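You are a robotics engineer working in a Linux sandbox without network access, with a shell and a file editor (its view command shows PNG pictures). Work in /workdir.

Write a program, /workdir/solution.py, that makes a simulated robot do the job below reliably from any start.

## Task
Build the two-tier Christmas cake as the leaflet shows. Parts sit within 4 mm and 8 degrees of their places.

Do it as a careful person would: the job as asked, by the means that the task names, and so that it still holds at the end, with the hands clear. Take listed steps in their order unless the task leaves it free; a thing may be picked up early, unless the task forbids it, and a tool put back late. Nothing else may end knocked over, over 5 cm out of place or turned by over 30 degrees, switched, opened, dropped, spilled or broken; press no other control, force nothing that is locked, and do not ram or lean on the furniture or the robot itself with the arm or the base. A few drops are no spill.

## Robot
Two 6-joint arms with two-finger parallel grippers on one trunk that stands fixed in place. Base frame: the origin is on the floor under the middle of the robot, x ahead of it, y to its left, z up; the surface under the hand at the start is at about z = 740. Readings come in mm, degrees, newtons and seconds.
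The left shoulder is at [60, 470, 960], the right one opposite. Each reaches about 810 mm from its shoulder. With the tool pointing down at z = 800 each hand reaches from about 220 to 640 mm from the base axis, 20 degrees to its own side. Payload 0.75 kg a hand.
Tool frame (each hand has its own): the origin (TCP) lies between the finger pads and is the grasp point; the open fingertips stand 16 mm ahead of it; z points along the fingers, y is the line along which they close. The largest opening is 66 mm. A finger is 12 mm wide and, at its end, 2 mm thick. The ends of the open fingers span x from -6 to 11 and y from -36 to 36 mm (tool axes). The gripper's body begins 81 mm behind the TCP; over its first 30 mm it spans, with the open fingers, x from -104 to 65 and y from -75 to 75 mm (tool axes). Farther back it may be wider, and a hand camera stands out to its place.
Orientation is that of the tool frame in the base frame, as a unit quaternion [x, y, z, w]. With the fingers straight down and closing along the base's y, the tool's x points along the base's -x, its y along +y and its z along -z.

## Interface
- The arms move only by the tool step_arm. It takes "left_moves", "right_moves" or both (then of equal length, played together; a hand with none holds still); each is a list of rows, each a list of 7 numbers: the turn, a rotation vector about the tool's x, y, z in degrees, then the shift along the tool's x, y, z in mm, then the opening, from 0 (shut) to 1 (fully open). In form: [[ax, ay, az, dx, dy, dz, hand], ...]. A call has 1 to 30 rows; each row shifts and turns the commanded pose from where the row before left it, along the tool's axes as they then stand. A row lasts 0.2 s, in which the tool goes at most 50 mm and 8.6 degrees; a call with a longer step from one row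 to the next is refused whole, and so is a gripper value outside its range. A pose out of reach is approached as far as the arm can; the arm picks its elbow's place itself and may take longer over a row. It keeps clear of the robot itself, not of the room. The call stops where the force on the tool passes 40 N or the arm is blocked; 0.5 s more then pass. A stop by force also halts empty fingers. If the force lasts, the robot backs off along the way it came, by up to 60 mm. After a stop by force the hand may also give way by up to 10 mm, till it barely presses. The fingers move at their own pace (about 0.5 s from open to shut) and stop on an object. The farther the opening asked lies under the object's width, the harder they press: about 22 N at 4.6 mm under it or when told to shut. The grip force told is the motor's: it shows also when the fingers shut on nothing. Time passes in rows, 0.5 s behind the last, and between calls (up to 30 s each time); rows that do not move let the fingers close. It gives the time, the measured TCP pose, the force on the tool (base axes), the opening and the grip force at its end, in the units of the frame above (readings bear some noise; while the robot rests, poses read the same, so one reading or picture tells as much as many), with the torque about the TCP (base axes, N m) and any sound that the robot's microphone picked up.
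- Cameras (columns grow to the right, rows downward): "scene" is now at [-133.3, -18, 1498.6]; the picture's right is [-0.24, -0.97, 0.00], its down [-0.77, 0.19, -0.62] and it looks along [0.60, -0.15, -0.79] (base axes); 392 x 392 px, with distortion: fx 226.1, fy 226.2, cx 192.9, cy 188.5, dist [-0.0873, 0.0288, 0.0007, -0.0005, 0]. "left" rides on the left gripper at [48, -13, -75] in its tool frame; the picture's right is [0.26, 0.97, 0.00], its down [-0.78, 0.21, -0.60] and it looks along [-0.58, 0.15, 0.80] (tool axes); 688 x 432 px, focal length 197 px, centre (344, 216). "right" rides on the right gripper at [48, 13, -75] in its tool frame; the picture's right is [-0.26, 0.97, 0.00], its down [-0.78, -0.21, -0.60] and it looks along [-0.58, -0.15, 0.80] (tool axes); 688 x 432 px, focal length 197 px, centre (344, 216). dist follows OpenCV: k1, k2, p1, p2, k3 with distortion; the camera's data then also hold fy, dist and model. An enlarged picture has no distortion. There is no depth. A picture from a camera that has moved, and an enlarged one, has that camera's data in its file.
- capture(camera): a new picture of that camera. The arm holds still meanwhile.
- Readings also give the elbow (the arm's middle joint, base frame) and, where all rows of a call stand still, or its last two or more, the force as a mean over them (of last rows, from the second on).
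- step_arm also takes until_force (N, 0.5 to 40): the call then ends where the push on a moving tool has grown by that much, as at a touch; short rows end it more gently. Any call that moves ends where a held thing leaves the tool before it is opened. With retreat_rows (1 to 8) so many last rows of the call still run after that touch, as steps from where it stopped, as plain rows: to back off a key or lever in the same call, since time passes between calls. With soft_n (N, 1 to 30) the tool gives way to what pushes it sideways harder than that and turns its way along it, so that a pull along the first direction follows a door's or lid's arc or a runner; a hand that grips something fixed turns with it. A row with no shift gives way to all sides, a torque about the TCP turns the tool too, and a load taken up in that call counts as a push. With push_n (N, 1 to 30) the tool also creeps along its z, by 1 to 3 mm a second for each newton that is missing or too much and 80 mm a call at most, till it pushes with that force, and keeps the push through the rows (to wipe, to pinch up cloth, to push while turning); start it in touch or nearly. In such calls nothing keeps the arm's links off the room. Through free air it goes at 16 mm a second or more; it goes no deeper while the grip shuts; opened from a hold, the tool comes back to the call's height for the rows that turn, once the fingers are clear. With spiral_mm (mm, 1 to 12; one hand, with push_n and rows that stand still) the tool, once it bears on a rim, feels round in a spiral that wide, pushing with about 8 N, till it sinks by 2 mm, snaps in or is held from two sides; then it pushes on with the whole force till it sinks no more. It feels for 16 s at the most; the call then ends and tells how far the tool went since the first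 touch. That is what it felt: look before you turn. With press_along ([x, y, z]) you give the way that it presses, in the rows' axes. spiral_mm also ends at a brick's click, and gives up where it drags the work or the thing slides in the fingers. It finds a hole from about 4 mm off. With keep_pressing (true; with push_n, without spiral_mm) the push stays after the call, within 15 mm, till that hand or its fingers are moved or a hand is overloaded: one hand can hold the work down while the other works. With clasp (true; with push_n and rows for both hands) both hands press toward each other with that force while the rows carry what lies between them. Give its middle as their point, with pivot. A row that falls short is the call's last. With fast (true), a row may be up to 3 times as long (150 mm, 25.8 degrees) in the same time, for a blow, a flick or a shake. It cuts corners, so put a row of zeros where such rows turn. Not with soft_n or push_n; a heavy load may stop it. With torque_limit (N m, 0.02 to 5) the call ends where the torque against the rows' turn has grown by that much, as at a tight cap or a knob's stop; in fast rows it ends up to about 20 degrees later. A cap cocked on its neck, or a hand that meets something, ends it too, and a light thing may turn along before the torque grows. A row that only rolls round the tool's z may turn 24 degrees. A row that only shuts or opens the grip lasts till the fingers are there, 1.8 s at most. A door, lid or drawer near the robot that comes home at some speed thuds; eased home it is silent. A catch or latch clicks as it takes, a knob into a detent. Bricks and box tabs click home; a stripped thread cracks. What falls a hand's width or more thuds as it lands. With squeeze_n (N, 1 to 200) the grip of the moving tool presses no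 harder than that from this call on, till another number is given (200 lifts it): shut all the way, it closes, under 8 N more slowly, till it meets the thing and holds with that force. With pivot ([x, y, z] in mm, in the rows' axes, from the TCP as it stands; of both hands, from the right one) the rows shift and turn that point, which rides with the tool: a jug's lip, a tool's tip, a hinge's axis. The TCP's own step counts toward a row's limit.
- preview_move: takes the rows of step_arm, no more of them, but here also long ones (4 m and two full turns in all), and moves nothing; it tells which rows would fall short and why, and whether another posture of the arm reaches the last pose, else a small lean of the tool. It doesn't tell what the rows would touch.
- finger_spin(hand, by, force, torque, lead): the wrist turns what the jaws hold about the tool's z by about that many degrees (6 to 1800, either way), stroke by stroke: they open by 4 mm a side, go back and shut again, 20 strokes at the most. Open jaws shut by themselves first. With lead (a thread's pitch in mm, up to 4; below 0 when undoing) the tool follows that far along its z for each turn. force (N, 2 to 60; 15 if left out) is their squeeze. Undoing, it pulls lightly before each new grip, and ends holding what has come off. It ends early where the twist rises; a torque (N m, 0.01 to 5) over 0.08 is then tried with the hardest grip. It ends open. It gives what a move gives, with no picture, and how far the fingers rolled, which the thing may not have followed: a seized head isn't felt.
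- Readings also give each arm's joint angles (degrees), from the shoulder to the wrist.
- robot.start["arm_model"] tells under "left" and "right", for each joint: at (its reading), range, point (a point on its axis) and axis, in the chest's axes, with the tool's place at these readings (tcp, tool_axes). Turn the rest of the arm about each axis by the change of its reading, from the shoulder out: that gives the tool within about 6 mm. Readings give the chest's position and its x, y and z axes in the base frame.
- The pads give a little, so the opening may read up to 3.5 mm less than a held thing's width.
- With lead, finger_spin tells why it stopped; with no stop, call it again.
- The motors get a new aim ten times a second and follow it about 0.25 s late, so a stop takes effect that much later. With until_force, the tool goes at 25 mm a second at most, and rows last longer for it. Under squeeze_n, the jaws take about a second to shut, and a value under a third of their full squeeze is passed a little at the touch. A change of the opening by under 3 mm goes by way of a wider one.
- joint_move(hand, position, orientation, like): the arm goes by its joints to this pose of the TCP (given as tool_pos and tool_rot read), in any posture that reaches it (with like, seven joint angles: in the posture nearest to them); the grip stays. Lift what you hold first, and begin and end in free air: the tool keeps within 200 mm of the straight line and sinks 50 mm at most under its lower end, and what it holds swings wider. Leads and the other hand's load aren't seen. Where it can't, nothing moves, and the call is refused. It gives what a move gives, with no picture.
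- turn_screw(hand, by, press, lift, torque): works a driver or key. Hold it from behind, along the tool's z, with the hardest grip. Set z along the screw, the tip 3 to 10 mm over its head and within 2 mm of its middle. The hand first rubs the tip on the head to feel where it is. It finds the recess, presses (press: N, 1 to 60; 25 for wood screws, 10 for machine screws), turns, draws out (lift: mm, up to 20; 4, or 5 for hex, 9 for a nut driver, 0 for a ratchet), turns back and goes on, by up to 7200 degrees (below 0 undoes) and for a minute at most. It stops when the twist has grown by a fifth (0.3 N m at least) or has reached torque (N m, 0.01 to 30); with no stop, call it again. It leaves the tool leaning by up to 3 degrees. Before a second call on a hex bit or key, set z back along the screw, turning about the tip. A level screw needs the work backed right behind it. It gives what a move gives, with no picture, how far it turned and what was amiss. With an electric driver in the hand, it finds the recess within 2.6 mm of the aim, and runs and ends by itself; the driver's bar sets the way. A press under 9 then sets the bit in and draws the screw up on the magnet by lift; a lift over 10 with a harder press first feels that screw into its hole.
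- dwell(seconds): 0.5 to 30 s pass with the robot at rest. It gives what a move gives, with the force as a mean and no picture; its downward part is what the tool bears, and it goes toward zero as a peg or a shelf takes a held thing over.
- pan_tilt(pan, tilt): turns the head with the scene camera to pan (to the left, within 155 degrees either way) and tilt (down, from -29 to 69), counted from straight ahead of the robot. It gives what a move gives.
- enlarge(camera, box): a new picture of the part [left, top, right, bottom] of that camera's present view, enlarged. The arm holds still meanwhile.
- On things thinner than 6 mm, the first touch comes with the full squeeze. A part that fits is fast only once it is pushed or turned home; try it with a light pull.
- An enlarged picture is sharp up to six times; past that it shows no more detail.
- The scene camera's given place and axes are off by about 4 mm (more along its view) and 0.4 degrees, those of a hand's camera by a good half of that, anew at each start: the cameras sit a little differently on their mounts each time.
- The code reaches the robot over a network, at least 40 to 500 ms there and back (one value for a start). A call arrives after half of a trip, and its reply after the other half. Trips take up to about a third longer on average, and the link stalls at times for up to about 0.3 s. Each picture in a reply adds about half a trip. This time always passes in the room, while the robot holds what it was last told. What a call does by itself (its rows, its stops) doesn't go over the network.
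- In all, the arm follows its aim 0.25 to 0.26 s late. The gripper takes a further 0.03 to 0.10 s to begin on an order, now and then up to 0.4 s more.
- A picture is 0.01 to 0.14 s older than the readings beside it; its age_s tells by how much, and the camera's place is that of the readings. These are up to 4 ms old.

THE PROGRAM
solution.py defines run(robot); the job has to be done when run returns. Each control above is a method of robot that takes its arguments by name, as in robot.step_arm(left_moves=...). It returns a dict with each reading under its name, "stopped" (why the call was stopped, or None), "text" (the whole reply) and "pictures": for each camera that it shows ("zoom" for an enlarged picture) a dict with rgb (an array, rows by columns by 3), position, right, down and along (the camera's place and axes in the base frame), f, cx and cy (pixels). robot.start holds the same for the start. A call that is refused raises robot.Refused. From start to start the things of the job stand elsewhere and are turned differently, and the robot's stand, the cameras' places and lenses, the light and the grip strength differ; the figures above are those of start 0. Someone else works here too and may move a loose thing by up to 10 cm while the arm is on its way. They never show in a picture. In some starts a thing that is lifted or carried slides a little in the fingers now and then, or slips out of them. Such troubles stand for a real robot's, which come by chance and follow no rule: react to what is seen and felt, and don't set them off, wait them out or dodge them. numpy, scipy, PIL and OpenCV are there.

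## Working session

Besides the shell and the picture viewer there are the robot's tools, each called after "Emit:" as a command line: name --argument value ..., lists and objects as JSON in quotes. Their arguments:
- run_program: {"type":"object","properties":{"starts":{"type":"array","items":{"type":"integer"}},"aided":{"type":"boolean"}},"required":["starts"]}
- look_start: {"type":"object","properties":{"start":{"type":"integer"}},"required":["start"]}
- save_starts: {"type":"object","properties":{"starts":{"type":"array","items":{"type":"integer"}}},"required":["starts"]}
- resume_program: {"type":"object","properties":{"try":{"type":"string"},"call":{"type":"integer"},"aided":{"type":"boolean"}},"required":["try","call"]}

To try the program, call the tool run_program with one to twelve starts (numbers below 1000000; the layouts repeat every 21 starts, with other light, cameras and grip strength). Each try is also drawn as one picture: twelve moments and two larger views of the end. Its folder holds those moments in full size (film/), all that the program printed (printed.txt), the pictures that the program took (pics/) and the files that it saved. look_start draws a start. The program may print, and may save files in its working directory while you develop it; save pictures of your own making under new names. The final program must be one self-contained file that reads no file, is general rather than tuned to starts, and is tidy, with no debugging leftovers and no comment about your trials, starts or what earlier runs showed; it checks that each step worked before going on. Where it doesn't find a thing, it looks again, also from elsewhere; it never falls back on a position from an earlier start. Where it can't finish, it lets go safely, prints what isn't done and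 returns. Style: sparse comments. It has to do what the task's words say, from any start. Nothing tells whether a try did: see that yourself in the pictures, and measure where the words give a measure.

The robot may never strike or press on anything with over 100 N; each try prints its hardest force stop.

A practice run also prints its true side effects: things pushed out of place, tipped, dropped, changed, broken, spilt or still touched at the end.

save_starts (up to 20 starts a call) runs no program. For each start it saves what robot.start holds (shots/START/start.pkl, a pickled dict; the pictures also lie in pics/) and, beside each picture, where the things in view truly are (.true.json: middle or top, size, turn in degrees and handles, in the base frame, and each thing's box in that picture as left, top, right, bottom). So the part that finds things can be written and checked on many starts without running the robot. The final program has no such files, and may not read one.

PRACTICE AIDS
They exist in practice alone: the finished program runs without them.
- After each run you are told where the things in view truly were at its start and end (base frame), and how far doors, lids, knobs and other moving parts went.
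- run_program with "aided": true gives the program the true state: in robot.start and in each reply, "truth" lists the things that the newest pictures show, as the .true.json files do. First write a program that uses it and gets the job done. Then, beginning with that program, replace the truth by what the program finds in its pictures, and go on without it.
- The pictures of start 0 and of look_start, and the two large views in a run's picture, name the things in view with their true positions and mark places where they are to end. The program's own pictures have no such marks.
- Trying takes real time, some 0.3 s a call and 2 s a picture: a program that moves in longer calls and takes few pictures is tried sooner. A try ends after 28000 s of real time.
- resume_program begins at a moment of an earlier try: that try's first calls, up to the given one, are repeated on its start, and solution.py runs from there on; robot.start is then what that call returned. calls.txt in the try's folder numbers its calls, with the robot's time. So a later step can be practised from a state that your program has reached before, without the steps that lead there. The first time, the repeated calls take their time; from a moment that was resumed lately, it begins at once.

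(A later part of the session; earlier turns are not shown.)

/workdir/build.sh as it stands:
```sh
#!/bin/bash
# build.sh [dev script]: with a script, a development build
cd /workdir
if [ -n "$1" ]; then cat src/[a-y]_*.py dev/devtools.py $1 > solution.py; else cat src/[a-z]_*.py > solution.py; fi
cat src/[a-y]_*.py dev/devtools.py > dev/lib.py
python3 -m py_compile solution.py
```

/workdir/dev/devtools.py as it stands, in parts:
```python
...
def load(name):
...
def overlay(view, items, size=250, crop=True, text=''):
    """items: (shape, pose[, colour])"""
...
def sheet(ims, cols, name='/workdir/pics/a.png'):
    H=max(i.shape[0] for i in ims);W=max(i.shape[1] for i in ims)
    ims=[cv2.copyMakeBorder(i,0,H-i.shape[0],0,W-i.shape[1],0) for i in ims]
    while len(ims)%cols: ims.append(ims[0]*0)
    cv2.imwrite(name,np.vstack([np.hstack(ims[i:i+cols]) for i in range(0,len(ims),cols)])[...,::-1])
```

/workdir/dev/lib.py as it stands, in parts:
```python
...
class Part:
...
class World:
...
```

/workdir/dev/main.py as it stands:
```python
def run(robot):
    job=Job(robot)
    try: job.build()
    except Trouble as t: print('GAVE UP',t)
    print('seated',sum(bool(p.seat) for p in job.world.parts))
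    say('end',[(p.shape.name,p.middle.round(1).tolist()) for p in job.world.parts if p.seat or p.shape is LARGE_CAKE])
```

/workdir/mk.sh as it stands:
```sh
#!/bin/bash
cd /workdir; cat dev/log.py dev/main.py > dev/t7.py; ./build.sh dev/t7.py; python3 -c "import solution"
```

Emit:
run_program --starts '[0,13,10,7]'

```text
start 0: the program crashed; ended at 656 s after 388 calls; force stops 0; side effects: none; picture: runs/017_start0/film.png
truly, at the start (base frame, mm): large iced cake middle [486.0, -165.0, 778.0], turned -93.0 degrees; cake dowel middle [550.0, 158.0, 807.0], turned -90.0 degrees; cake pillar middle [633.0, 94.0, 765.0], turned -99.0 degrees; sugar fir middle [269.0, 214.0, 762.0], turned 161.0 degrees; cake candle middle [338.0, 158.0, 776.0], turned -90.0 degrees; cake dowel middle [550.0, 106.0, 807.0], turned -90.0 degrees; cake pillar middle [359.0, 238.0, 752.0], turned -10.0 degrees; sugar fir middle [511.0, 239.0, 748.0], turned 45.0 degrees; cake candle middle [338.0, 106.0, 776.0], turned -90.0 degrees; cake dowel middle [550.0, 54.0, 807.0], turned -90.0 degrees; cake pillar middle [620.0, 178.0, 765.0], turned 33.0 degrees; sugar fir middle [598.0, 224.0, 762.0], turned -168.0 degrees; cake candle middle [340.0, 56.0, 776.0], turned -90.0 degrees; cake dowel middle [550.0, 2.0, 807.0], turned -90.0 degrees; cake pillar middle [491.0, 95.0, 783.0], turned -172.0 degrees; sugar fir middle [557.0, 215.0, 762.0], turned -169.0 degrees
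truly, at the end (base frame, mm): large iced cake middle [486.0, -165.0, 778.0], turned -93.0 degrees; cake dowel middle [444.0, -203.0, 820.0], turned -32.0 degrees; cake pillar middle [633.0, 94.0, 765.0], turned -99.0 degrees; sugar fir middle [269.0, 214.0, 762.0], turned 161.0 degrees; cake candle middle [338.0, 158.0, 776.0], turned -90.0 degrees; cake dowel middle [448.0, -121.0, 820.0], turned -148.0 degrees; cake pillar middle [359.0, 238.0, 752.0], turned -10.0 degrees; sugar fir middle [511.0, 239.0, 748.0], turned 45.0 degrees; cake candle middle [338.0, 106.0, 776.0], turned -90.0 degrees; cake dowel middle [525.0, -208.0, 820.0], turned -56.0 degrees; cake pillar middle [620.0, 178.0, 765.0], turned 33.0 degrees; sugar fir middle [598.0, 224.0, 762.0], turned -168.0 degrees; cake candle middle [340.0, 56.0, 776.0], turned -90.0 degrees; cake dowel middle [530.0, -127.0, 820.0], turned -103.0 degrees; cake pillar middle [529.0, -127.0, 841.0], turned 89.0 degrees; sugar fir middle [557.0, 215.0, 762.0], turned -169.0 degrees
build()
         ~~~~~~~~~^^
  File "solution.py", line 1625, in build
    self.fill([Seat(PILLAR, [dowel], UP * DOWEL.length, CAKE_TOP, tip - CAKE_TOP) for dowel in dowels])
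    ~~~~~~~~~^^^^^^^^^^^^^^^^^^^^^^^^^^^^^^^^^^^^^^^^^^^^^^^^^^^^^^^^^^^^^^^^^^^^^^^^^^^^^^^^^^^^^^^^^^
  File "solution.py", line 1614, in fill
    self.recover(trouble)
    ~~~~~~~~~~~~^^^^^^^^^
  File "solution.py", line 1600, in recover
    self.survey()
    ~~~~~~~~~~~^^
  File "solution.py", line 1722, in survey
    dump('world_%d.pkl'%self.surveys,dict(world=self.world,arms=self.rig.arms))
    ~~~~^^^^^^^^^^^^^^^^^^^^^^^^^^^^^^^^^^^^^^^^^^^^^^^^^^^^^^^^^^^^^^^^^^^^^^^
  File "solution.py", line 1642, in dump
    pickle.dump(plain(obj), open(name, 'wb'))
                ~~~~~^^^^^
  File "solution.py", line 1639, in plain
    if isinstance(o, dict): return {k: plain(v) for k, v in o.items()}
                                       ~~~~~^^^
  File "solution.py", line 1638, in plain
    return {'__cls__': type(o).__name__, **{k: plain(v) for k, v in o.__dict__.items() if k not in ('robot','soft','rig','bright')}}
                                               ~~~~~^^^
  File "solution.py", line 1640, in plain
    if isinstance(o, (list, tuple)): return [plain(v) for v in o]
                                             ~~~~~^^^
  File "solution.py", line 1638, in plain
    return {'__cls__': type(o).__name__, **{k: plain(v) for k, v in o.__dict__.items() if k not in ('robot','soft','rig','bright')}}
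                                               ~~~~~^^^
  File "solution.py", line 1638, in plain
    return {'__cls__': type(o).__name__, **{k: plain(v) for k, v in o.__dict__.items() if k not in ('robot','soft','rig','bright')}}
                                               ~~~~~^^^
  File "solution.py", line 1638, in plain
    return {'__cls__': type(o).__name__, **{k: plain(v) for k, v in o.__dict__.items() if k not in ('robot','soft','rig','bright')}}
                                               ~~~~~^^^
  [Previous line repeated 983 more times]
  File "solution.py", line 1640, in plain
    if isinstance(o, (list, tuple)): return [plain(v) for v in o]
                                             ~~~~~^^^
  File "solution.py", line 1638, in plain
    return {'__cls__': type(o).__name__, **{k: plain(v) for k, v in o.__dict__.items() if k not in ('robot','soft','rig','bright')}}
                                               ~~~~~^^^
RecursionError: maximum recursion depth exceeded

start 13: the program ran to its end; ended at 485 s after 407 calls; force stops 0; side effects: tier pillar3 is still touched; picture: runs/017_start13/film.png
truly, at the start (base frame, mm): large iced cake middle [541.0, -180.0, 778.0], turned -89.0 degrees; cake dowel middle [600.0, 158.0, 807.0], turned -90.0 degrees; cake pillar middle [406.0, 211.0, 765.0], turned -157.0 degrees; sugar fir middle [658.0, 31.0, 762.0], turned 4.0 degrees; cake candle middle [388.0, 158.0, 776.0], turned -90.0 degrees; cake dowel middle [600.0, 106.0, 807.0], turned -90.0 degrees; cake pillar middle [313.0, -31.0, 751.0], turned -87.0 degrees; sugar fir middle [466.0, 236.0, 762.0], turned 169.0 degrees; cake candle middle [388.0, 106.0, 776.0], turned -90.0 degrees; cake dowel middle [600.0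, 54.0, 807.0], turned -90.0 degrees; cake pillar middle [648.0, 217.0, 752.0], turned -35.0 degrees; sugar fir middle [612.0, 256.0, 762.0], turned -103.0 degrees; cake candle middle [390.0, 56.0, 776.0], turned -90.0 degrees; cake dowel middle [600.0, 2.0, 807.0], turned -90.0 degrees; cake pillar middle [392.0, -264.0, 765.0], turned -173.0 degrees; sugar fir middle [558.0, 90.0, 780.0], turned -74.0 degrees
truly, at the end (base frame, mm): large iced cake middle [543.0, -179.0, 778.0], turned -89.0 degrees; cake dowel middle [503.0, -220.0, 820.0], turned 16.0 degrees; cake pillar middle [406.0, 211.0, 765.0], turned -157.0 degrees; sugar fir middle [658.0, 31.0, 762.0], turned 4.0 degrees; cake candle middle [388.0, 158.0, 776.0], turned -90.0 degrees; cake dowel middle [502.0, -139.0, 820.0], turned -171.0 degrees; cake pillar middle [313.0, -31.0, 751.0], turned -87.0 degrees; sugar fir middle [466.0, 236.0, 762.0], turned 169.0 degrees; cake candle middle [388.0, 106.0, 776.0], turned -90.0 degrees; cake dowel middle [585.0, -219.0, 820.0], turned -44.0 degrees; cake pillar middle [648.0, 217.0, 752.0], turned -35.0 degrees; sugar fir middle [612.0, 256.0, 762.0], turned -103.0 degrees; cake candle middle [390.0, 56.0, 776.0], turned -90.0 degrees; cake dowel middle [585.0, -136.0, 820.0], turned -168.0 degrees; cake pillar middle [587.0, -130.0, 906.0], turned 58.0 degrees; sugar fir middle [558.0, 90.0, 780.0], turned -74.0 degrees
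[  56] calibrated on 16 pictures, misfit 0.17 px
[ 446] trying again: the pillar cannot be made out in the fingers
[ 455] trying again: no free way for the right arm
[ 484] trying again: a dowel is not where it was
[ 484] GAVE UP a dowel is not where it was
[ 484] seated 4

start 10: the program crashed; ended at 243 s after 184 calls; force stops 0; side effects: none; picture: runs/017_start10/film.png
truly, at the start (base frame, mm): large iced cake middle [565.0, -67.0, 778.0], turned -88.0 degrees; cake dowel middle [600.0, 258.0, 807.0], turned -90.0 degrees; cake pillar middle [535.0, 144.0, 783.0], turned -174.0 degrees; sugar fir middle [311.0, 280.0, 762.0], turned 65.0 degrees; cake candle middle [388.0, 258.0, 776.0], turned -90.0 degrees; cake dowel middle [600.0, 206.0, 807.0], turned -90.0 degrees; cake pillar middle [630.0, 337.0, 765.0], turned 46.0 degrees; sugar fir middle [428.0, 173.0, 780.0], turned -123.0 degrees; cake candle middle [388.0, 206.0, 776.0], turned -90.0 degrees; cake dowel middle [600.0, 154.0, 807.0], turned -90.0 degrees; cake pillar middle [344.0, 30.0, 765.0], turned 116.0 degrees; sugar fir middle [540.0, 325.0, 762.0], turned 174.0 degrees; cake candle middle [390.0, 156.0, 776.0], turned -90.0 degrees; cake dowel middle [600.0, 102.0, 807.0], turned -90.0 degrees; cake pillar middle [678.0, 141.0, 765.0], turned -77.0 degrees; sugar fir middle [317.0, 221.0, 762.0], turned -11.0 degrees
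truly, at the end (base frame, mm): large iced cake middle [565.0, -67.0, 778.0], turned -88.0 degrees; cake dowel middle [600.0, 258.0, 807.0], turned -90.0 degrees; cake pillar middle [535.0, 144.0, 783.0], turned -174.0 degrees; sugar fir middle [311.0, 280.0, 762.0], turned 65.0 degrees; cake candle middle [388.0, 258.0, 776.0], turned -90.0 degrees; cake dowel middle [605.0, -25.0, 820.0], turned -23.0 degrees; cake pillar middle [630.0, 337.0, 765.0], turned 46.0 degrees; sugar fir middle [428.0, 173.0, 780.0], turned -122.0 degrees; cake candle middle [388.0, 206.0, 776.0], turned -90.0 degrees; cake dowel middle [600.0, 154.0, 807.0], turned -90.0 degrees; cake pillar middle [344.0, 30.0, 765.0], turned 116.0 degrees; sugar fir middle [540.0, 325.0, 762.0], turned 174.0 degrees; cake candle middle [390.0, 156.0, 776.0], turned -90.0 degrees; cake dowel middle [600.0, 102.0, 807.0], turned -90.0 degrees; cake pillar middle [678.0, 141.0, 765.0], turned -77.0 degrees; sugar fir middle [317.0, 221.0, 762.0], turned -11.0 degrees
("solution.py")["run"](Robot())
  File "solution.py", line 1726, in run
    try: job.build()
         ~~~~~~~~~^^
  File "solution.py", line 1624, in build
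    dowels = self.fill([Seat(DOWEL, [cake], hole.p, CAKE_TOP - DOWEL_DEPTH, DOWEL_DEPTH) for _, hole in LARGE_CAKE.marks])
  File "solution.py", line 1614, in fill
    self.recover(trouble)
    ~~~~~~~~~~~~^^^^^^^^^
  File "solution.py", line 1600, in recover
    self.survey()
    ~~~~~~~~~~~^^
  File "solution.py", line 1722, in survey
    dump('world_%d.pkl'%self.surveys,dict(world=self.world,arms=self.rig.arms))
    ~~~~^^^^^^^^^^^^^^^^^^^^^^^^^^^^^^^^^^^^^^^^^^^^^^^^^^^^^^^^^^^^^^^^^^^^^^^
  File "solution.py", line 1642, in dump
    pickle.dump(plain(obj), open(name, 'wb'))
                ~~~~~^^^^^
  File "solution.py", line 1639, in plain
    if isinstance(o, dict): return {k: plain(v) for k, v in o.items()}
                                       ~~~~~^^^
  File "solution.py", line 1638, in plain
    return {'__cls__': type(o).__name__, **{k: plain(v) for k, v in o.__dict__.items() if k not in ('robot','soft','rig','bright')}}
                                               ~~~~~^^^
  File "solution.py", line 1640, in plain
    if isinstance(o, (list, tuple)): return [plain(v) for v in o]
                                             ~~~~~^^^
  File "solution.py", line 1638, in plain
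    return {'__cls__': type(o).__name__, **{k: plain(v) for k, v in o.__dict__.items() if k not in ('robot','soft','rig','bright')}}
                                               ~~~~~^^^
  File "solution.py", line 1638, in plain
    return {'__cls__': type(o).__name__, **{k: plain(v) for k, v in o.__dict__.items() if k not in ('robot','soft','rig','bright')}}
                                               ~~~~~^^^
  File "solution.py", line 1638, in plain
    return {'__cls__': type(o).__name__, **{k: plain(v) for k, v in o.__dict__.items() if k not in ('robot','soft','rig','bright')}}
                                               ~~~~~^^^
  [Previous line repeated 983 more times]
  File "solution.py", line 1640, in plain
    if isinstance(o, (list, tuple)): return [plain(v) for v in o]
                                             ~~~~~^^^
  File "solution.py", line 1638, in plain
    return {'__cls__': type(o).__name__, **{k: plain(v) for k, v in o.__dict__.items() if k not in ('robot','soft','rig','bright')}}
                                               ~~~~~^^^
RecursionError: maximum recursion depth exceeded

start 7: the program ran to its end; ended at 248 s after 156 calls; force stops 0; side effects: tier dowel3 is still touched; picture: runs/017_start7/film.png
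truly, at the start (base frame, mm): large iced cake middle [531.0, -282.0, 778.0], turned -88.0 degrees; cake dowel middle [550.0, 58.0, 807.0], turned -90.0 degrees; cake pillar middle [359.0, 110.0, 765.0], turned 53.0 degrees; sugar fir middle [439.0, -46.0, 780.0], turned 138.0 degrees; cake candle middle [338.0, 58.0, 776.0], turned -90.0 degrees; cake dowel middle [550.0, 6.0, 807.0], turned -90.0 degrees; cake pillar middle [284.0, -156.0, 765.0], turned 39.0 degrees; sugar fir middle [319.0, 155.0, 762.0], turned -7.0 degrees; cake candle middle [338.0, 6.0, 776.0], turned -90.0 degrees; cake dowel middle [550.0, -46.0, 807.0], turned -90.0 degrees; cake pillar middle [542.0, 105.0, 765.0], turned 172.0 degrees; sugar fir middle [611.0, 24.0, 762.0], turned 13.0 degrees; cake candle middle [340.0, -44.0, 776.0], turned -90.0 degrees; cake dowel middle [550.0, -98.0, 807.0], turned -90.0 degrees; cake pillar middle [466.0, 133.0, 752.0], turned -8.0 degrees; sugar fir middle [374.0, -60.0, 780.0], turned -90.0 degrees
truly, at the end (base frame, mm): large iced cake middle [531.0, -282.0, 778.0], turned -88.0 degrees; cake dowel middle [550.0, 58.0, 807.0], turned -90.0 degrees; cake pillar middle [359.0, 110.0, 765.0], turned 53.0 degrees; sugar fir middle [439.0, -46.0, 780.0], turned 138.0 degrees; cake candle middle [338.0, 58.0, 776.0], turned -90.0 degrees; cake dowel middle [550.0, 6.0, 807.0], turned -90.0 degrees; cake pillar middle [284.0, -156.0, 765.0], turned 39.0 degrees; sugar fir middle [319.0, 155.0, 762.0], turned -7.0 degrees; cake candle middle [338.0, 6.0, 776.0], turned -90.0 degrees; cake dowel middle [571.0, -240.0, 820.0], turned -153.0 degrees; cake pillar middle [542.0, 105.0, 765.0], turned 172.0 degrees; sugar fir middle [611.0, 24.0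, 762.0], turned 13.0 degrees; cake candle middle [340.0, -44.0, 776.0], turned -90.0 degrees; cake dowel middle [573.0, -321.0, 892.0], turned 117.0 degrees; cake pillar middle [466.0, 133.0, 752.0], turned -8.0 degrees; sugar fir middle [374.0, -60.0, 780.0], turned -90.0 degrees
[  54] calibrated on 16 pictures, misfit 0.27 px
[ 200] trying again: a large cake is not where it was
[ 223] trying again: a large cake is not where it was
[ 248] trying again: a large cake is not where it was
[ 248] GAVE UP a large cake is not where it was
[ 248] seated 1
```

```bash
cd /workdir; sed -i "s/if k not in ('robot','soft','rig','bright')/if k not in ('robot','soft','rig','bright','seat','misses')/" dev/devtools.py; ./mk.sh
cat > dev/vf.py <<'E'
from lib import *
import sys,glob
def get(run,n):
    f=glob.glob(f'/workdir/runs/{run}')[0]; d=load(f'{f}/fit_{n:03d}.pkl')
    if isinstance(d['views'],int): d['views']=load(f"{f}/fit_{d['views']:03d}.pkl")['views']
    for v in d['views']: v.rgb=cv2.imdecode(v.rgb,1); v.open=cv2.imdecode(v.open,0)
    w=World(); w.parts=[Part(*p) for p in d['parts']]; w.boards=d['boards']; d['world']=w
    return d
def strip(d,tag,size=300,shade=True):
    ims=[]
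    for v,m in zip(d['views'],d['met']):
        s=d['shape']; rgb=v.rgb
        if shade:
            v.rgb=rgb.copy(); v.rgb[(v.open==0)&(cv2.dilate(v.open,np.ones((3,3),np.uint8))>0)]=(0,128,255)
        ims.append(overlay(v,[(s,d['out'])]+[(p,d['out']*q) for p,q in s.marks],size=size,text=f'{tag} {v.camera} {m:.2f}')); v.rgb=rgb
    return ims
if __name__=='__main__':
    ims=[]
    for a in sys.argv[1:]:
        run,ns=a.split(':'); r,k=run.split('/')
        for n in ns.split(','):
            s=strip(get(f'{r}_start{k}',int(n)),f'{k}/{n}',260); ims+=s[:3]+[s[0]*0]*(3-len(s))
    sheet(ims,6)
E
cat > lg.sh <<'E'
#!/bin/bash
# lg.sh run start pattern before after
grep -m ${6:-1} -B $4 -A $5 -- "$3" /workdir/runs/$1_start$2/log.txt | cut -c1-165 | sed 's/  */ /g'
E
chmod +x lg.sh; ./lg.sh 017 0 trying 7 0; echo; ./lg.sh 017 13 trying 12 8; echo; ./lg.sh 017 10 trying 8 0; echo; ./lg.sh 017 7 trying 5 0
```

```text
[ 398] glide left miss [-1.4 -0.7 2.7] force [-5.7 10.5 -1.3]
[ 400] glide left miss [-0.7 -1.1 1.6] force [-4.4 8.1 -1.6]
[ 400] fit 51 dowel (held) [ 437.1 -202.5 822.2] d [ 0. -0.3 0.2] rot [-0. 0. 0.] tilt 0.3 met [0.86 0.86 0.82]
[ 400] fit 52 large cake [ 479.8 -163.2 739.7] d [-0. -0. -0.] rot [ 0. -0. 0.1] tilt 0.0 met [0.62 0.67 0.58]
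[ 406] glide left miss [ -2.8 0.6 -18.5] force [-1.8 2.2 -4.2]
[ 406] fit 53 dowel (held) [ 436.5 -202.7 790. ] d [ 3. -4.9 0.1] rot [-2.7 -1.6 -0. ] tilt 1.6 met [0.85 0.9 0.78]
[ 406] fit 54 large cake [ 480. -163.1 739.7] d [ 0.2 0.1 -0. ] rot [ 0. -0. -0.2] tilt 0.0 met [0.69 0.66 0.43]
[ 406] trying again: the left arm cannot reach a place

[ 435] fit 83 dowel [ 585. -139.3 756. ] d [-0.1 0. -0. ] rot [-0. 0.1 -0. ] tilt 0.3 met [0.87 0.89 0.89]
[ 437] glide right miss [ 1.1 -1.7 -0.8] force [10.7 10.3 1.2]
[ 439] glide right miss [-0.6 -1.2 -0.7] force [-0.1 -0.2 -1.6]
[ 439] fit 84 pillar (held) [ 583.8 -139.1 887.9] d [-0. 0. -0.2] rot [ 0.4 0.3 -0. ] tilt 0.6 met [0.54 0.81 0.7 ]
[ 439] fit 85 dowel [ 584.9 -139.3 756. ] d [-0.1 0. -0. ] rot [ 0. 0. -0.] tilt 0.2 met [0.9 0.9 0.89]
[ 442] glide right miss [ 0.9 -0.9 -0.2] force [-0.7 -0.9 -2.1]
[ 442] fit 86 pillar (held) [ 584.9 -138.8 875.6] d [-0.5 0.2 0.3] rot [ 0.3 0.4 -0. ] tilt 0.5 met [0.62 0.82 0.51]
[ 442] fit 87 dowel [ 585. -139.3 756. ] d [ 0.1 -0. 0. ] rot [-0. 0. -0.] tilt 0.2 met [0.88 0.89 0.86]
[ 446] glide right miss [ 1.1 -0.3 2.7] force [-6.2 -5.5 -2.2]
[ 446] fit 88 pillar (held) [ 589.3 -139.9 821.9] d [ 3.9 -1.5 4.6] rot [-0.5 0.3 0. ] tilt 0.3 met [0.41 0.19 0.44]
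[ 446] fit 89 pillar (held) [ 591.3 -140.6 816.9] d [ 5.9 -2.2 -0.4] rot [ 6.5 11.9 -0.6] tilt 13.5 met [0.41 0.3 0.32]
[ 446] fit 90 dowel [ 585.8 -138.6 755.6] d [ 0.8 0.7 -0.4] rot [-0.1 0.1 -0. ] tilt 0.3 met [0.9 nan nan]
[ 446] trying again: the pillar cannot be made out in the fingers
[ 449] put SEAT right h17 lean31 az-16 c2.9 at [ 586. -138. 816.]
[ 455] trying again: no free way for the right arm
[ 458] put SEAT right h17 lean31 az-16 c2.9 at [ 586. -138. 816.]
[ 467] watch 2
[ 467] fit 91 pillar (held) [ 587.3 -137.8 902.2] d [ 1.8 -0.4 1.7] rot [ 0.2 0.1 -0. ] tilt 0.5 met [0.47 0.81 0.76]
[ 467] fit 92 dowel [ 585.7 -139.6 755.1] d [-0. -1. -0.6] rot [ 0.2 -0.1 0. ] tilt 0.2 met [0.94 0.78 0.92]
[ 469] glide right miss [-0.8 -0.2 -2.6] force [ 2.7 0.8 -1.5]
[ 470] glide right miss [-1.2 0.6 0.4] force [-6. -3.6 -2.6]

[ 58] calibrated on 15 pictures, misfit 0.17 px
[ 81] survey [('large cake', [564, -72, 778], 0), ('tier plate', [386, -344, 770], 0), ('small cake', [380, -78, 765], 0), ('dowel', [602, 200, 807], 0), ('dowel', 
[ 81] take dowel tilt 0 left h117 lean60 az-90 c0.0 at [602. 252. 743.]
[ 91] set_grip left 26 -> 26.0
[ 91] trying again: no free way for the left arm

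[ 179] fit 19 dowel (held) [541.9 -96.2 775.6] d [-1.3 0.3 0.3] rot [0.7 0.8 0. ] tilt 0.8 met [0.66 0.81]
[ 179] put SEAT right h105 lean44 az-44 c0.1 at [ 565. -319. 756.]
[ 200] watch 2
[ 200] fit 20 dowel (held) [ 563.5 -318.6 827.4] d [ 0.8 -2. -0.3] rot [-0.3 0.2 0. ] tilt 1.1 met [0.84 0.19 0.88]
[ 200] fit 21 large cake [ 522.4 -279. 739.4] d [-0.3 -0.1 -0. ] rot [0. 0. 0.] tilt 0.1 met [0.22 0.17 0.72]
[ 200] trying again: a large cake is not where it was
```

```bash
cd /workdir; ls; ls src dev; wc -l src/*.py dev/*.py; cat mk.sh build.sh lg.sh
```

```text
__pycache__
build.sh
dev
lg.sh
mk.sh
pics
runs
sheet0.py
shots
solution.py
src
start0
dev:
ba0.py
ba1.py
cc.py
cl.py
data6.pkl
devtools.py
dim.py
f0.py
fb.py
fg.py
flt.py
fp.py
fq.py
fr.py
gs.py
hl.py
kin0.py
lib.py
loc0.py
loc1.py
log.py
m.py
main.py
mos.npy
pn.py
res6.pkl
sim.py
sv.py
t1.py
t2.py
t3.py
t4.py
t5.py
t6.py
t7.py
tr.py
v12.py
v9.py
vf.py
w0.pkl
w10.pkl
w13.pkl
w14.pkl
w16.pkl
w19.pkl
w5.pkl
w7.pkl

src:
a_core.py
b_calib.py
d_shapes.py
e_world.py
f_rig.py
g_plan.py
h_work.py
y_job.py
   321 src/a_core.py
    94 src/b_calib.py
   151 src/d_shapes.py
   249 src/e_world.py
   269 src/f_rig.py
   250 src/g_plan.py
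   196 src/h_work.py
    99 src/y_job.py
    39 dev/ba0.py
    42 dev/ba1.py
     9 dev/cc.py
    16 dev/cl.py
    40 dev/devtools.py
    25 dev/dim.py
    13 dev/f0.py
    12 dev/fb.py
    19 dev/fg.py
     4 dev/flt.py
    30 dev/fp.py
    18 dev/fq.py
    11 dev/fr.py
    19 dev/gs.py
    18 dev/hl.py
    36 dev/kin0.py
  1669 dev/lib.py
    27 dev/loc0.py
    58 dev/loc1.py
    54 dev/log.py
    16 dev/m.py
     6 dev/main.py
    20 dev/pn.py
    55 dev/sim.py
     8 dev/sv.py
    25 dev/t1.py
    29 dev/t2.py
    25 dev/t3.py
    30 dev/t4.py
    66 dev/t5.py
     4 dev/t6.py
    60 dev/t7.py
     7 dev/tr.py
     7 dev/v12.py
    10 dev/v9.py
    23 dev/vf.py
  4179 total
#!/bin/bash
cd /workdir; cat dev/log.py dev/main.py > dev/t7.py; ./build.sh dev/t7.py; python3 -c "import solution"
#!/bin/bash
# build.sh [dev script]: with a script, a development build
cd /workdir
if [ -n "$1" ]; then cat src/[a-y]_*.py dev/devtools.py $1 > solution.py; else cat src/[a-z]_*.py > solution.py; fi
cat src/[a-y]_*.py dev/devtools.py > dev/lib.py
python3 -m py_compile solution.py
#!/bin/bash
# lg.sh run start pattern before after
grep -m ${6:-1} -B $4 -A $5 -- "$3" /workdir/runs/$1_start$2/log.txt | cut -c1-165 | sed 's/  */ /g'
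```

```bash
cd /workdir; cat src/a_core.py src/b_calib.py
```

```text
"""Builds the two-tier Christmas cake. Lengths are in mm, angles in degrees, forces in N."""
import functools
import itertools
from collections import namedtuple

import cv2
import numpy as np
from scipy import ndimage
from scipy.optimize import least_squares
from scipy.spatial import cKDTree
from scipy.spatial.transform import Rotation

COUNTER = 740.0
UP = np.array([0.0, 0.0, 1.0])


class Trouble(Exception):
    """A step did not work."""


def unit(v):
    v = np.asarray(v, float)
    return v / (np.linalg.norm(v, axis=-1, keepdims=True) + 1e-12)


def size_of(v):
    return np.linalg.norm(v, axis=-1)


def ramp(x, zero, one):
    return np.clip((x - zero) / (one - zero), 0, 1)


def turn(v):
    return cv2.Rodrigues(np.radians(np.asarray(v, float)))[0]


def turn_of(R):
    return Rotation.from_matrix(R).as_rotvec(degrees=True)


def about_z(a):
    c, s = np.cos(np.radians(a)), np.sin(np.radians(a))
    return np.array([[c, -s, 0], [s, c, 0], [0, 0, 1]])


def about_y(a):
    c, s = np.cos(np.radians(a)), np.sin(np.radians(a))
    return np.array([[c, 0, s], [0, 1, 0], [-s, 0, c]])


def heading(v):
    return np.degrees(np.arctan2(v[1], v[0]))


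def angle_between(a, b):
    return np.degrees(np.arccos(np.clip(unit(a) @ unit(b), -1, 1)))


def turn_onto(a, b):
    return turn(unit(np.cross(a, b)) * angle_between(a, b))


def tool_axes(azimuth, lean):
    """Fingers closing level, pointing down and by `lean` toward `azimuth`."""
    return about_z(azimuth) @ about_y(180 - lean)


class Pose:
    def __init__(self, p, R=None):
        self.p = np.array(p, float)
        self.R = np.eye(3) if R is None else np.array(R, float)

    def __mul__(self, other):
        return Pose(self.p + self.R @ other.p, self.R @ other.R)

    def inv(self):
        return Pose(-self.R.T @ self.p, self.R.T)

    def at(self, points):
        return np.asarray(points, float) @ self.R.T + self.p

    def local(self, points):
        return (np.asarray(points, float) - self.p) @ self.R

    def shifted(self, by):
        return Pose(self.p + by, self.R)

    def spun(self, angle):
        return Pose(self.p, self.R @ about_z(angle))

    def turned(self, R, pivot):
        return Pose(pivot + R @ (self.p - pivot), R @ self.R)

    def toward(self, other, t):
        return Pose(self.p + t * (other.p - self.p), turn(t * turn_of(other.R @ self.R.T)) @ self.R)

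    @property
    def axis(self):
        return self.R[:, 2]


def sample(image, pixels):
    flat = np.clip(pixels.reshape(-1, 2), -5, 5000).astype(np.float32)
    padded = np.resize(flat, (len(flat) // 1024 + 1, 1024, 2))
    values = cv2.remap(image, padded, None, cv2.INTER_LINEAR)
    return values.reshape(-1, *image.shape[2:])[:len(flat)].reshape(pixels.shape[:-1] + image.shape[2:])


class View:
    """A picture with the pinhole camera that took it."""

    def __init__(self, data, camera):
        self.rgb, self.camera = data["rgb"], camera
        self.f, self.c = data["f"], np.array([data["cx"], data["cy"]]) - 0.5
        u, _, v = np.linalg.svd(np.array([data["right"], data["down"], data["along"]]).T)
        self.told = self.pose = Pose(data["position"], u @ v)
        self.open = np.pad(np.ones(np.array(self.rgb.shape[:2]) - 4, np.uint8), 2)
        self.q, self.gains = None, np.ones(3, np.float32)

    def project(self, points, pose=None):
        p = (pose or self.pose).local(points)
        return p[..., :2] / np.maximum(p[..., 2:], 1e-3) * self.f + self.c

    def on_level(self, pixels, z):
        d = (np.asarray(pixels, float) - self.c) / self.f
        d = np.concatenate([d, np.ones_like(d[..., :1])], -1) @ self.pose.R.T
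        return self.pose.p + d * (z - self.pose.p[2]) / d[..., 2:]

    def shows(self, points):
        return sample(self.open, self.project(points)) > 0

    def cover(self, pieces):
        """Marks what these convex pieces of the robot hide."""
        for points in pieces:
            points = points[self.pose.local(points)[:, 2] > 8]
            if len(points) > 2:
                cv2.fillConvexPoly(self.open, cv2.convexHull(self.project(points).round().astype(np.int32)), 0)

    def flat(self, corner, shape, z, step=1.0):
        """The level z seen from above (rows along x, columns along y), and where it is seen."""
        K = np.array([[self.f, 0, self.c[0]], [0, self.f, self.c[1]], [0, 0, 1]])
        o = np.array([corner[0], corner[1], z]) - self.pose.p
        H = K @ self.pose.R.T @ np.array([[0, step, o[0]], [step, 0, o[1]], [0, 0, o[2]]])
        rgb = cv2.warpPerspective(self.rgb, H, shape[::-1], flags=cv2.INTER_CUBIC | cv2.WARP_INVERSE_MAP)
        seen = cv2.warpPerspective(self.open, H, shape[::-1], flags=cv2.INTER_NEAREST | cv2.WARP_INVERSE_MAP) > 0
        rows, cols = np.ogrid[:shape[0], :shape[1]]
        return rgb, seen & (H[2, 0] * cols + H[2, 1] * rows + H[2, 2] > 20)

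    def soft(self):
        return cv2.GaussianBlur(self.rgb * self.gains, (0, 0), 0.6)

    def bright(self):
        return max(np.percentile(self.rgb[::3, ::3].min(2), 99.5), 130.0)


def tint(rgb, name, bright):
    """How much pixels have the named colour, from 0 to 1; `bright` is the level of white."""
    r, g, b = np.moveaxis(rgb, -1, 0)
    high, low = np.maximum(np.maximum(r, g), b), np.minimum(np.minimum(r, g), b)
    if name == "green":
        return ramp((g - np.maximum(r, b)) / (g + 12), 0.04, 0.2)
    if name == "red":
        return ramp((r - np.maximum(g, b)) / (r + 15), 0.33, 0.55)
    if name == "wood":
        orange = (r - g) / (r + 15)
        return ramp((r - b) / (r + 15), 0.16, 0.32) * ramp(orange, 0.48, 0.36) * ramp(orange, -0.08, -0.02)
    white = ramp((high - low) / (high + 15), 0.32, 0.18) * ramp(low / bright, 0.3, 0.55)
    return {"white": white, "hole": 1 - white, "any": np.full_like(white, 0.7)}[name]


# ---------------------------------------------------------------- arms

UPPER_ARM, ELBOW_OFFSET, FOREARM, HAND = 300.0, 60.0, 300.0, 199.5
OPENING = 66.0
JOINT_LOW = np.array([-170, -100, 17, -168, 3, -172.0])
JOINT_HIGH = np.array([170, 70.6, 170, 168, 123, 172.0])
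# Joint offsets, base shift, base tilt, camera shift, camera turn: how far each may be off.
ARM_DOUBT = np.array([1, 1, 1, 3, 3, 3, 3, 3, 2, 0.3, 0.3, 2.5, 2.5, 2.5, 0.25, 0.25, 0.25])


def hull_points(sections, spacing):
    """Points on a solid given by its cross sections (z, x from, x to, y from, y to)."""
    sections, points = np.array(sections, float), []
    for a, b in zip(sections, sections[1:]):
        count = int((a[0] - b[0]) / spacing(a[0])) + 1
        for z, x0, x1, y0, y1 in np.linspace(a, b, count + 1)[:count + int(b[0] == sections[-1, 0])]:
            xs, ys = (np.linspace(u, v, int((v - u) / spacing(z)) + 2) for u, v in ((x0, x1), (y0, y1)))
            points += [(x, y, z) for x in xs for y in ys if z == sections[0, 0] or x in (x0, x1) or y in (y0, y1)]
    return np.array(points)


FINGER = hull_points([(15.5, -1, 9, 0, 2), (0, -7, 13.5, 1.5, 9), (-20, -15, 19.5, 3.5, 17), (-42, -23.5, 26.5, 5.5, 26.5),
                      (-55, -27, 28, 6.5, 27), (-78, -20, 20, 7, 27)], lambda z: 7 - z / 6)
RAIL = hull_points([(-72, -11, 11, -75, 75), (-81, -21, 21, -75, 75), (-98, -31, 31, -75, 75), (-105, -31, 25, -75, 75)], lambda z: 19)
CAMERA = hull_points([(-69, 42, 58, 2, 24), (-80, 36, 62, 2, 24), (-90, 42, 58, 2, 24)], lambda z: 14)
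CAMERA_BOX = hull_points([(-95.5, -103, -99, -21, 21), (-114, -111, -60, -21, 21), (-135, -78, -35, -21, 21)], lambda z: 18)
WRIST = hull_points([(-105, -40, 25, -28, 28), (-170, -36, 26, -30, 30), (-235, -36, 36, -38, 38)], lambda z: 26)


class Arm:
    def __init__(self, name, start):
        self.name, self.side = name, 1 if name == "right" else -1
        self.shoulder = np.array(start["arm_model"][name]["point"][1]) + np.round(start["chest position"])
        across = unit([-0.2563 * self.side, 0.9666, 0])
        along = unit([-0.5763, -0.1528 * self.side, 0.8028])
        self.mount = Pose([47.6, 12.7 * self.side, -74.8], np.array([across, np.cross(along, across), along]).T)
        self.set_errors(np.zeros(len(ARM_DOUBT)))
        self.read(start)
        self.aim, self.in_step = self.q, False
        self.learnt, self.last_run = np.zeros((2, 6)), None
        self.grip = 1.0
        self.load = self.grasp = None

    def set_errors(self, e):
        self.errors = e
        self.base = Pose(e[6:9]) * Pose([0, 0, 0]).turned(turn([e[9], e[10], 0]), self.shoulder)
        self.eye = Pose(self.mount.p + e[11:14], turn(e[14:17]) @ self.mount.R)

    def read(self, reply):
        self.q = np.delete(reply[self.name + "_joint angles"], 2) + [0.04, -0.18, 0.2, -0.1, 0, 0.1]
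        self.width = reply[self.name + "_gripper_width"]
        self.force = np.array(reply[self.name + "_force"])

    def links(self, q):
        R = about_z(self.side * q[0]) @ about_y(q[1])
        elbow = self.shoulder + R @ [ELBOW_OFFSET, 0, UPPER_ARM]
        R = R @ about_y(q[2])
        wrist = elbow + R[:, 2] * FOREARM
        R = R @ about_z(self.side * q[3]) @ about_y(q[4]) @ about_z(self.side * q[5])
        return elbow, wrist, Pose(wrist + R[:, 2] * HAND, R)

    def forward(self, q):
        return self.links(q)[2]

    def inverse(self, p, R):
        """Joint angles for one tool pose or many, not a number where they are too far."""
        x, y, z = np.moveaxis(p - R[..., 2] * HAND - self.shoulder, -1, 0)
        upper, crank = np.hypot(UPPER_ARM, ELBOW_OFFSET), np.arctan2(ELBOW_OFFSET, UPPER_ARM)
        bend = (x * x + y * y + z * z - upper ** 2 - FOREARM ** 2) / (2 * upper * FOREARM)
        bend = np.arccos(np.where(np.abs(bend) <= 1, bend, np.nan))
        lift = np.arctan2(np.hypot(x, y), z) - np.arctan2(FOREARM * np.sin(bend), upper + FOREARM * np.cos(bend))
        a, b = np.arctan2(y, x), (lift + bend)[..., None]
        outward = np.cos(a)[..., None] * R[..., 0, :] + np.sin(a)[..., None] * R[..., 1, :]
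        across = np.cos(a) * R[..., 1, 2] - np.sin(a) * R[..., 0, 2]
        under, along = np.cos(b) * outward - np.sin(b) * R[..., 2, :], np.sin(b) * outward + np.cos(b) * R[..., 2, :]
        return np.degrees(np.stack([self.side * a, lift - crank, bend + crank, self.side * np.arctan2(across, under[..., 2]),
                                    np.arccos(np.clip(along[..., 2], -1, 1)),
                                    self.side * np.arctan2(along[..., 1], -along[..., 0])], -1))

    def true_pose(self, q):
        return self.base * self.forward(q + self.errors[:6])

    @property
    def pose(self):
        return self.true_pose(self.q)

    def readings(self, p, R):
        """The joint readings at which the tool truly has these poses."""
        return self.inverse(self.base.local(p), self.base.R.T @ R) - self.errors[:6]

    def joints_for(self, pose):
        q = self.readings(pose.p, pose.R)
        return q if np.all(q > JOINT_LOW) and np.all(q < JOINT_HIGH) else None

    def hand_pieces(self, width):
        finger = FINGER + [0, width / 2, 0]
        return [finger, finger * [1, -1, 1], RAIL, CAMERA * [1, self.side, 1], CAMERA_BOX, WRIST]

    def hand(self, width):
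        return np.concatenate(self.hand_pieces(width))

    def pieces(self, q):
        """Points on the fingers, the rest of the hand and the forearm."""
        elbow, wrist, _ = self.links(q)
        pose, square = self.true_pose(q), np.concatenate([np.eye(3), -np.eye(3)]) * 42
        forearm = (np.linspace(wrist, elbow, 8)[:, None] + square).reshape(-1, 3)
        return [pose.at(piece) for piece in self.hand_pieces(self.width)] + [forearm]

    def body(self, q):
        load = [(self.true_pose(q) * self.grasp.pose).at(self.load.shape.skin)] if self.load else []
        return np.concatenate(self.pieces(q) + load)

    def edges(self, q):
        """How far the aim must lie below and above the joints at q for them to move: sag and friction."""
        elbow, wrist, _ = self.links(q)
        lever = size_of((elbow - self.shoulder)[:2]) * np.sign(q[1] + 11) + size_of((wrist - self.shoulder)[:2])
        middle = np.array([0.1, -0.0024 * lever, -0.27, -0.15, -0.17, 0.2])
        half = np.array([0.14, 0.68 + 0.0008 * abs(lever), 0.44, 0.16, 0.27, 0.2])
        return np.array([middle - half, middle + half]) + self.learnt

    def aims_for(self, path):
        """Aims that draw the joints along the path in spite of sag and friction."""
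        low, high = self.edges(self.q)
        slack = np.clip((self.aim - self.q - low) / np.maximum(high - low, 0.05), 0, 1)
        aims, before = [], self.q
        for q in path:
            slack = np.clip(slack + (q - before) / 0.1, 0, 1)
            low, high = self.edges(q)
            aims.append(q + low + slack * (high - low))
            before = q
        return aims, slack

    def learn(self, rate):
        """Takes the miss of the last free move into the edges."""
        if self.last_run is not None:
            goal, slack = self.last_run
            miss = np.clip(goal - self.q, -0.5, 0.5) * rate
            self.learnt = np.clip(self.learnt + [miss * (1 - 0.6 * slack), miss * (0.4 + 0.6 * slack)], -1.2, 1.2)
            self.last_run = None

    def rows_through(self, aims):
        rows, before = [], self.forward(self.aim)
        for aim in aims:
            pose = self.forward(aim)
            step = before.inv() * pose
            rows.append([*map(float, turn_of(step.R)), *map(float, step.p), float(self.grip)])
            before, self.aim = pose, aim
        return rows


# ---------------------------------------------------------------- calibration on the counter's grain

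MAP_CORNER, MAP_SHAPE = np.array([200.0, -800.0]), (620, 1400)


def grain(rgb, seen):
    """The fine pattern of the dark grey counter, and where that counter shows."""
    soft = cv2.blur(rgb, (5, 5)).astype(np.float32)
    high, low = soft.max(2), soft.min(2)
    level = np.median(high[seen]) if seen.any() else 0
    stone = (seen & (high - low < 0.4 * high + 6) & (high < max(2.2 * level, 130))).astype(np.float32)
    log = np.log(cv2.cvtColor(rgb, cv2.COLOR_RGB2GRAY).astype(np.float32) + 12)
    mean = cv2.GaussianBlur(log * stone, (0, 0), 4) / (cv2.GaussianBlur(stone, (0, 0), 4) + 1e-3)
    return np.clip((cv2.GaussianBlur(log, (0, 0), 0.9) - mean) * stone, -0.4, 0.4), stone


def mosaic(views, z=COUNTER, corner=MAP_CORNER, shape=MAP_SHAPE, step=1.0):
    rgb, seen = np.zeros((*shape, 3), np.uint8), np.zeros(shape, bool)
    for view in views:
        part, where = view.flat(corner, shape, z, step)
        rgb[where] = part[where]
        seen |= where
    return rgb, seen


def match_grain(chart, view, reach, half=14, spacing=20):
    """Pairs of a place on the charted counter and the pixel of the view that shows it."""
    fine, stone = grain(*view.flat(MAP_CORNER, MAP_SHAPE, COUNTER))
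    size = (2 * half + 1,) * 2
    usable = (cv2.blur(stone, size) > 0.97) & (cv2.blur((np.abs(fine) > 0.015).astype(np.float32), size) > 0.5)
    m, here, there = half + reach, [], []
    for r, c in itertools.product(range(m, MAP_SHAPE[0] - m, spacing), range(m, MAP_SHAPE[1] - m, spacing)):
        if not usable[r, c]:
            continue
        s = cv2.matchTemplate(chart[r - m:r + m + 1, c - m:c + m + 1],
                              fine[r - half:r + half + 1, c - half:c + half + 1], cv2.TM_CCORR_NORMED)
        _, best, _, (j, i) = cv2.minMaxLoc(s)
        if best > 0.42 and min(i, j) > 0 and max(i, j) < 2 * reach:
            di = (s[i + 1, j] - s[i - 1, j]) / (4 * best - 2 * s[i + 1, j] - 2 * s[i - 1, j] + 1e-9)
            dj = (s[i, j + 1] - s[i, j - 1]) / (4 * best - 2 * s[i, j + 1] - 2 * s[i, j - 1] + 1e-9)
            here.append([r, c])
            there.append([r + i + di - reach, c + j + dj - reach])
    if len(here) < 15:
        return None
    here, there = np.array(here, float), np.array(there)
    _, agree = cv2.findHomography(here, there, cv2.RANSAC, 2.5 if reach > 10 else 1.2)
    if agree is None or agree.sum() < 15:
        return None
    here, there = (np.insert(p[agree.ravel() > 0] + MAP_CORNER, 2, COUNTER, axis=1) for p in (here, there))
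    return there, view.project(here)


def locate(chart, view):
    """Corrects the view's pose by the counter's grain; gives the pairs that it rests on."""
    for reach in (42, 8, 3):
        pairs = match_grain(chart, view, reach)
        if pairs is None:
            return None

        def moved(x):
            return Pose(view.pose.p + x[3:], turn(x[:3]) @ view.pose.R)

        fit = least_squares(lambda x: (view.project(pairs[0], moved(x)) - pairs[1]).ravel(), np.zeros(6),
                            loss="soft_l1", f_scale=0.4, x_scale=[0.3] * 3 + [1] * 3)
        view.pose = moved(fit.x)
    keep = np.linspace(0, len(pairs[0]) - 1, min(len(pairs[0]), 70)).astype(int)
    return pairs[0][keep], pairs[1][keep]


def fit_errors(arms, head, sightings):
    """Fits both arms' errors and the head camera's; gives the head's correction and the misfit in pixels."""
    n = len(ARM_DOUBT)
    doubt = np.concatenate([ARM_DOUBT, ARM_DOUBT, [0.4, 0.4, 0.3, 3, 3, 5]])

    def head_correction(x):
        R = turn(x[2 * n:2 * n + 3])
        return Pose(head + x[2 * n + 3:] - R @ head, R)

    def misfit(x):
        x = x * doubt
        for i, arm in enumerate(arms):
            arm.set_errors(x[i * n:i * n + n])
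        fix, out = head_correction(x), []
        eye = fix.at(head)
        for arm, view, places, pixels in sightings:
            rays = fix.at(places) - eye
            places = eye + rays * (COUNTER - eye[2]) / rays[:, 2:]
            out.append((view.project(places, arm.true_pose(view.q) * arm.eye) - pixels).ravel())
        return np.concatenate(out)

    x = least_squares(lambda x: np.concatenate([misfit(x), 0.7 * x]), np.zeros(len(doubt)), loss="soft_l1").x
    return head_correction(x * doubt), np.sqrt(np.mean(misfit(x) ** 2))
```

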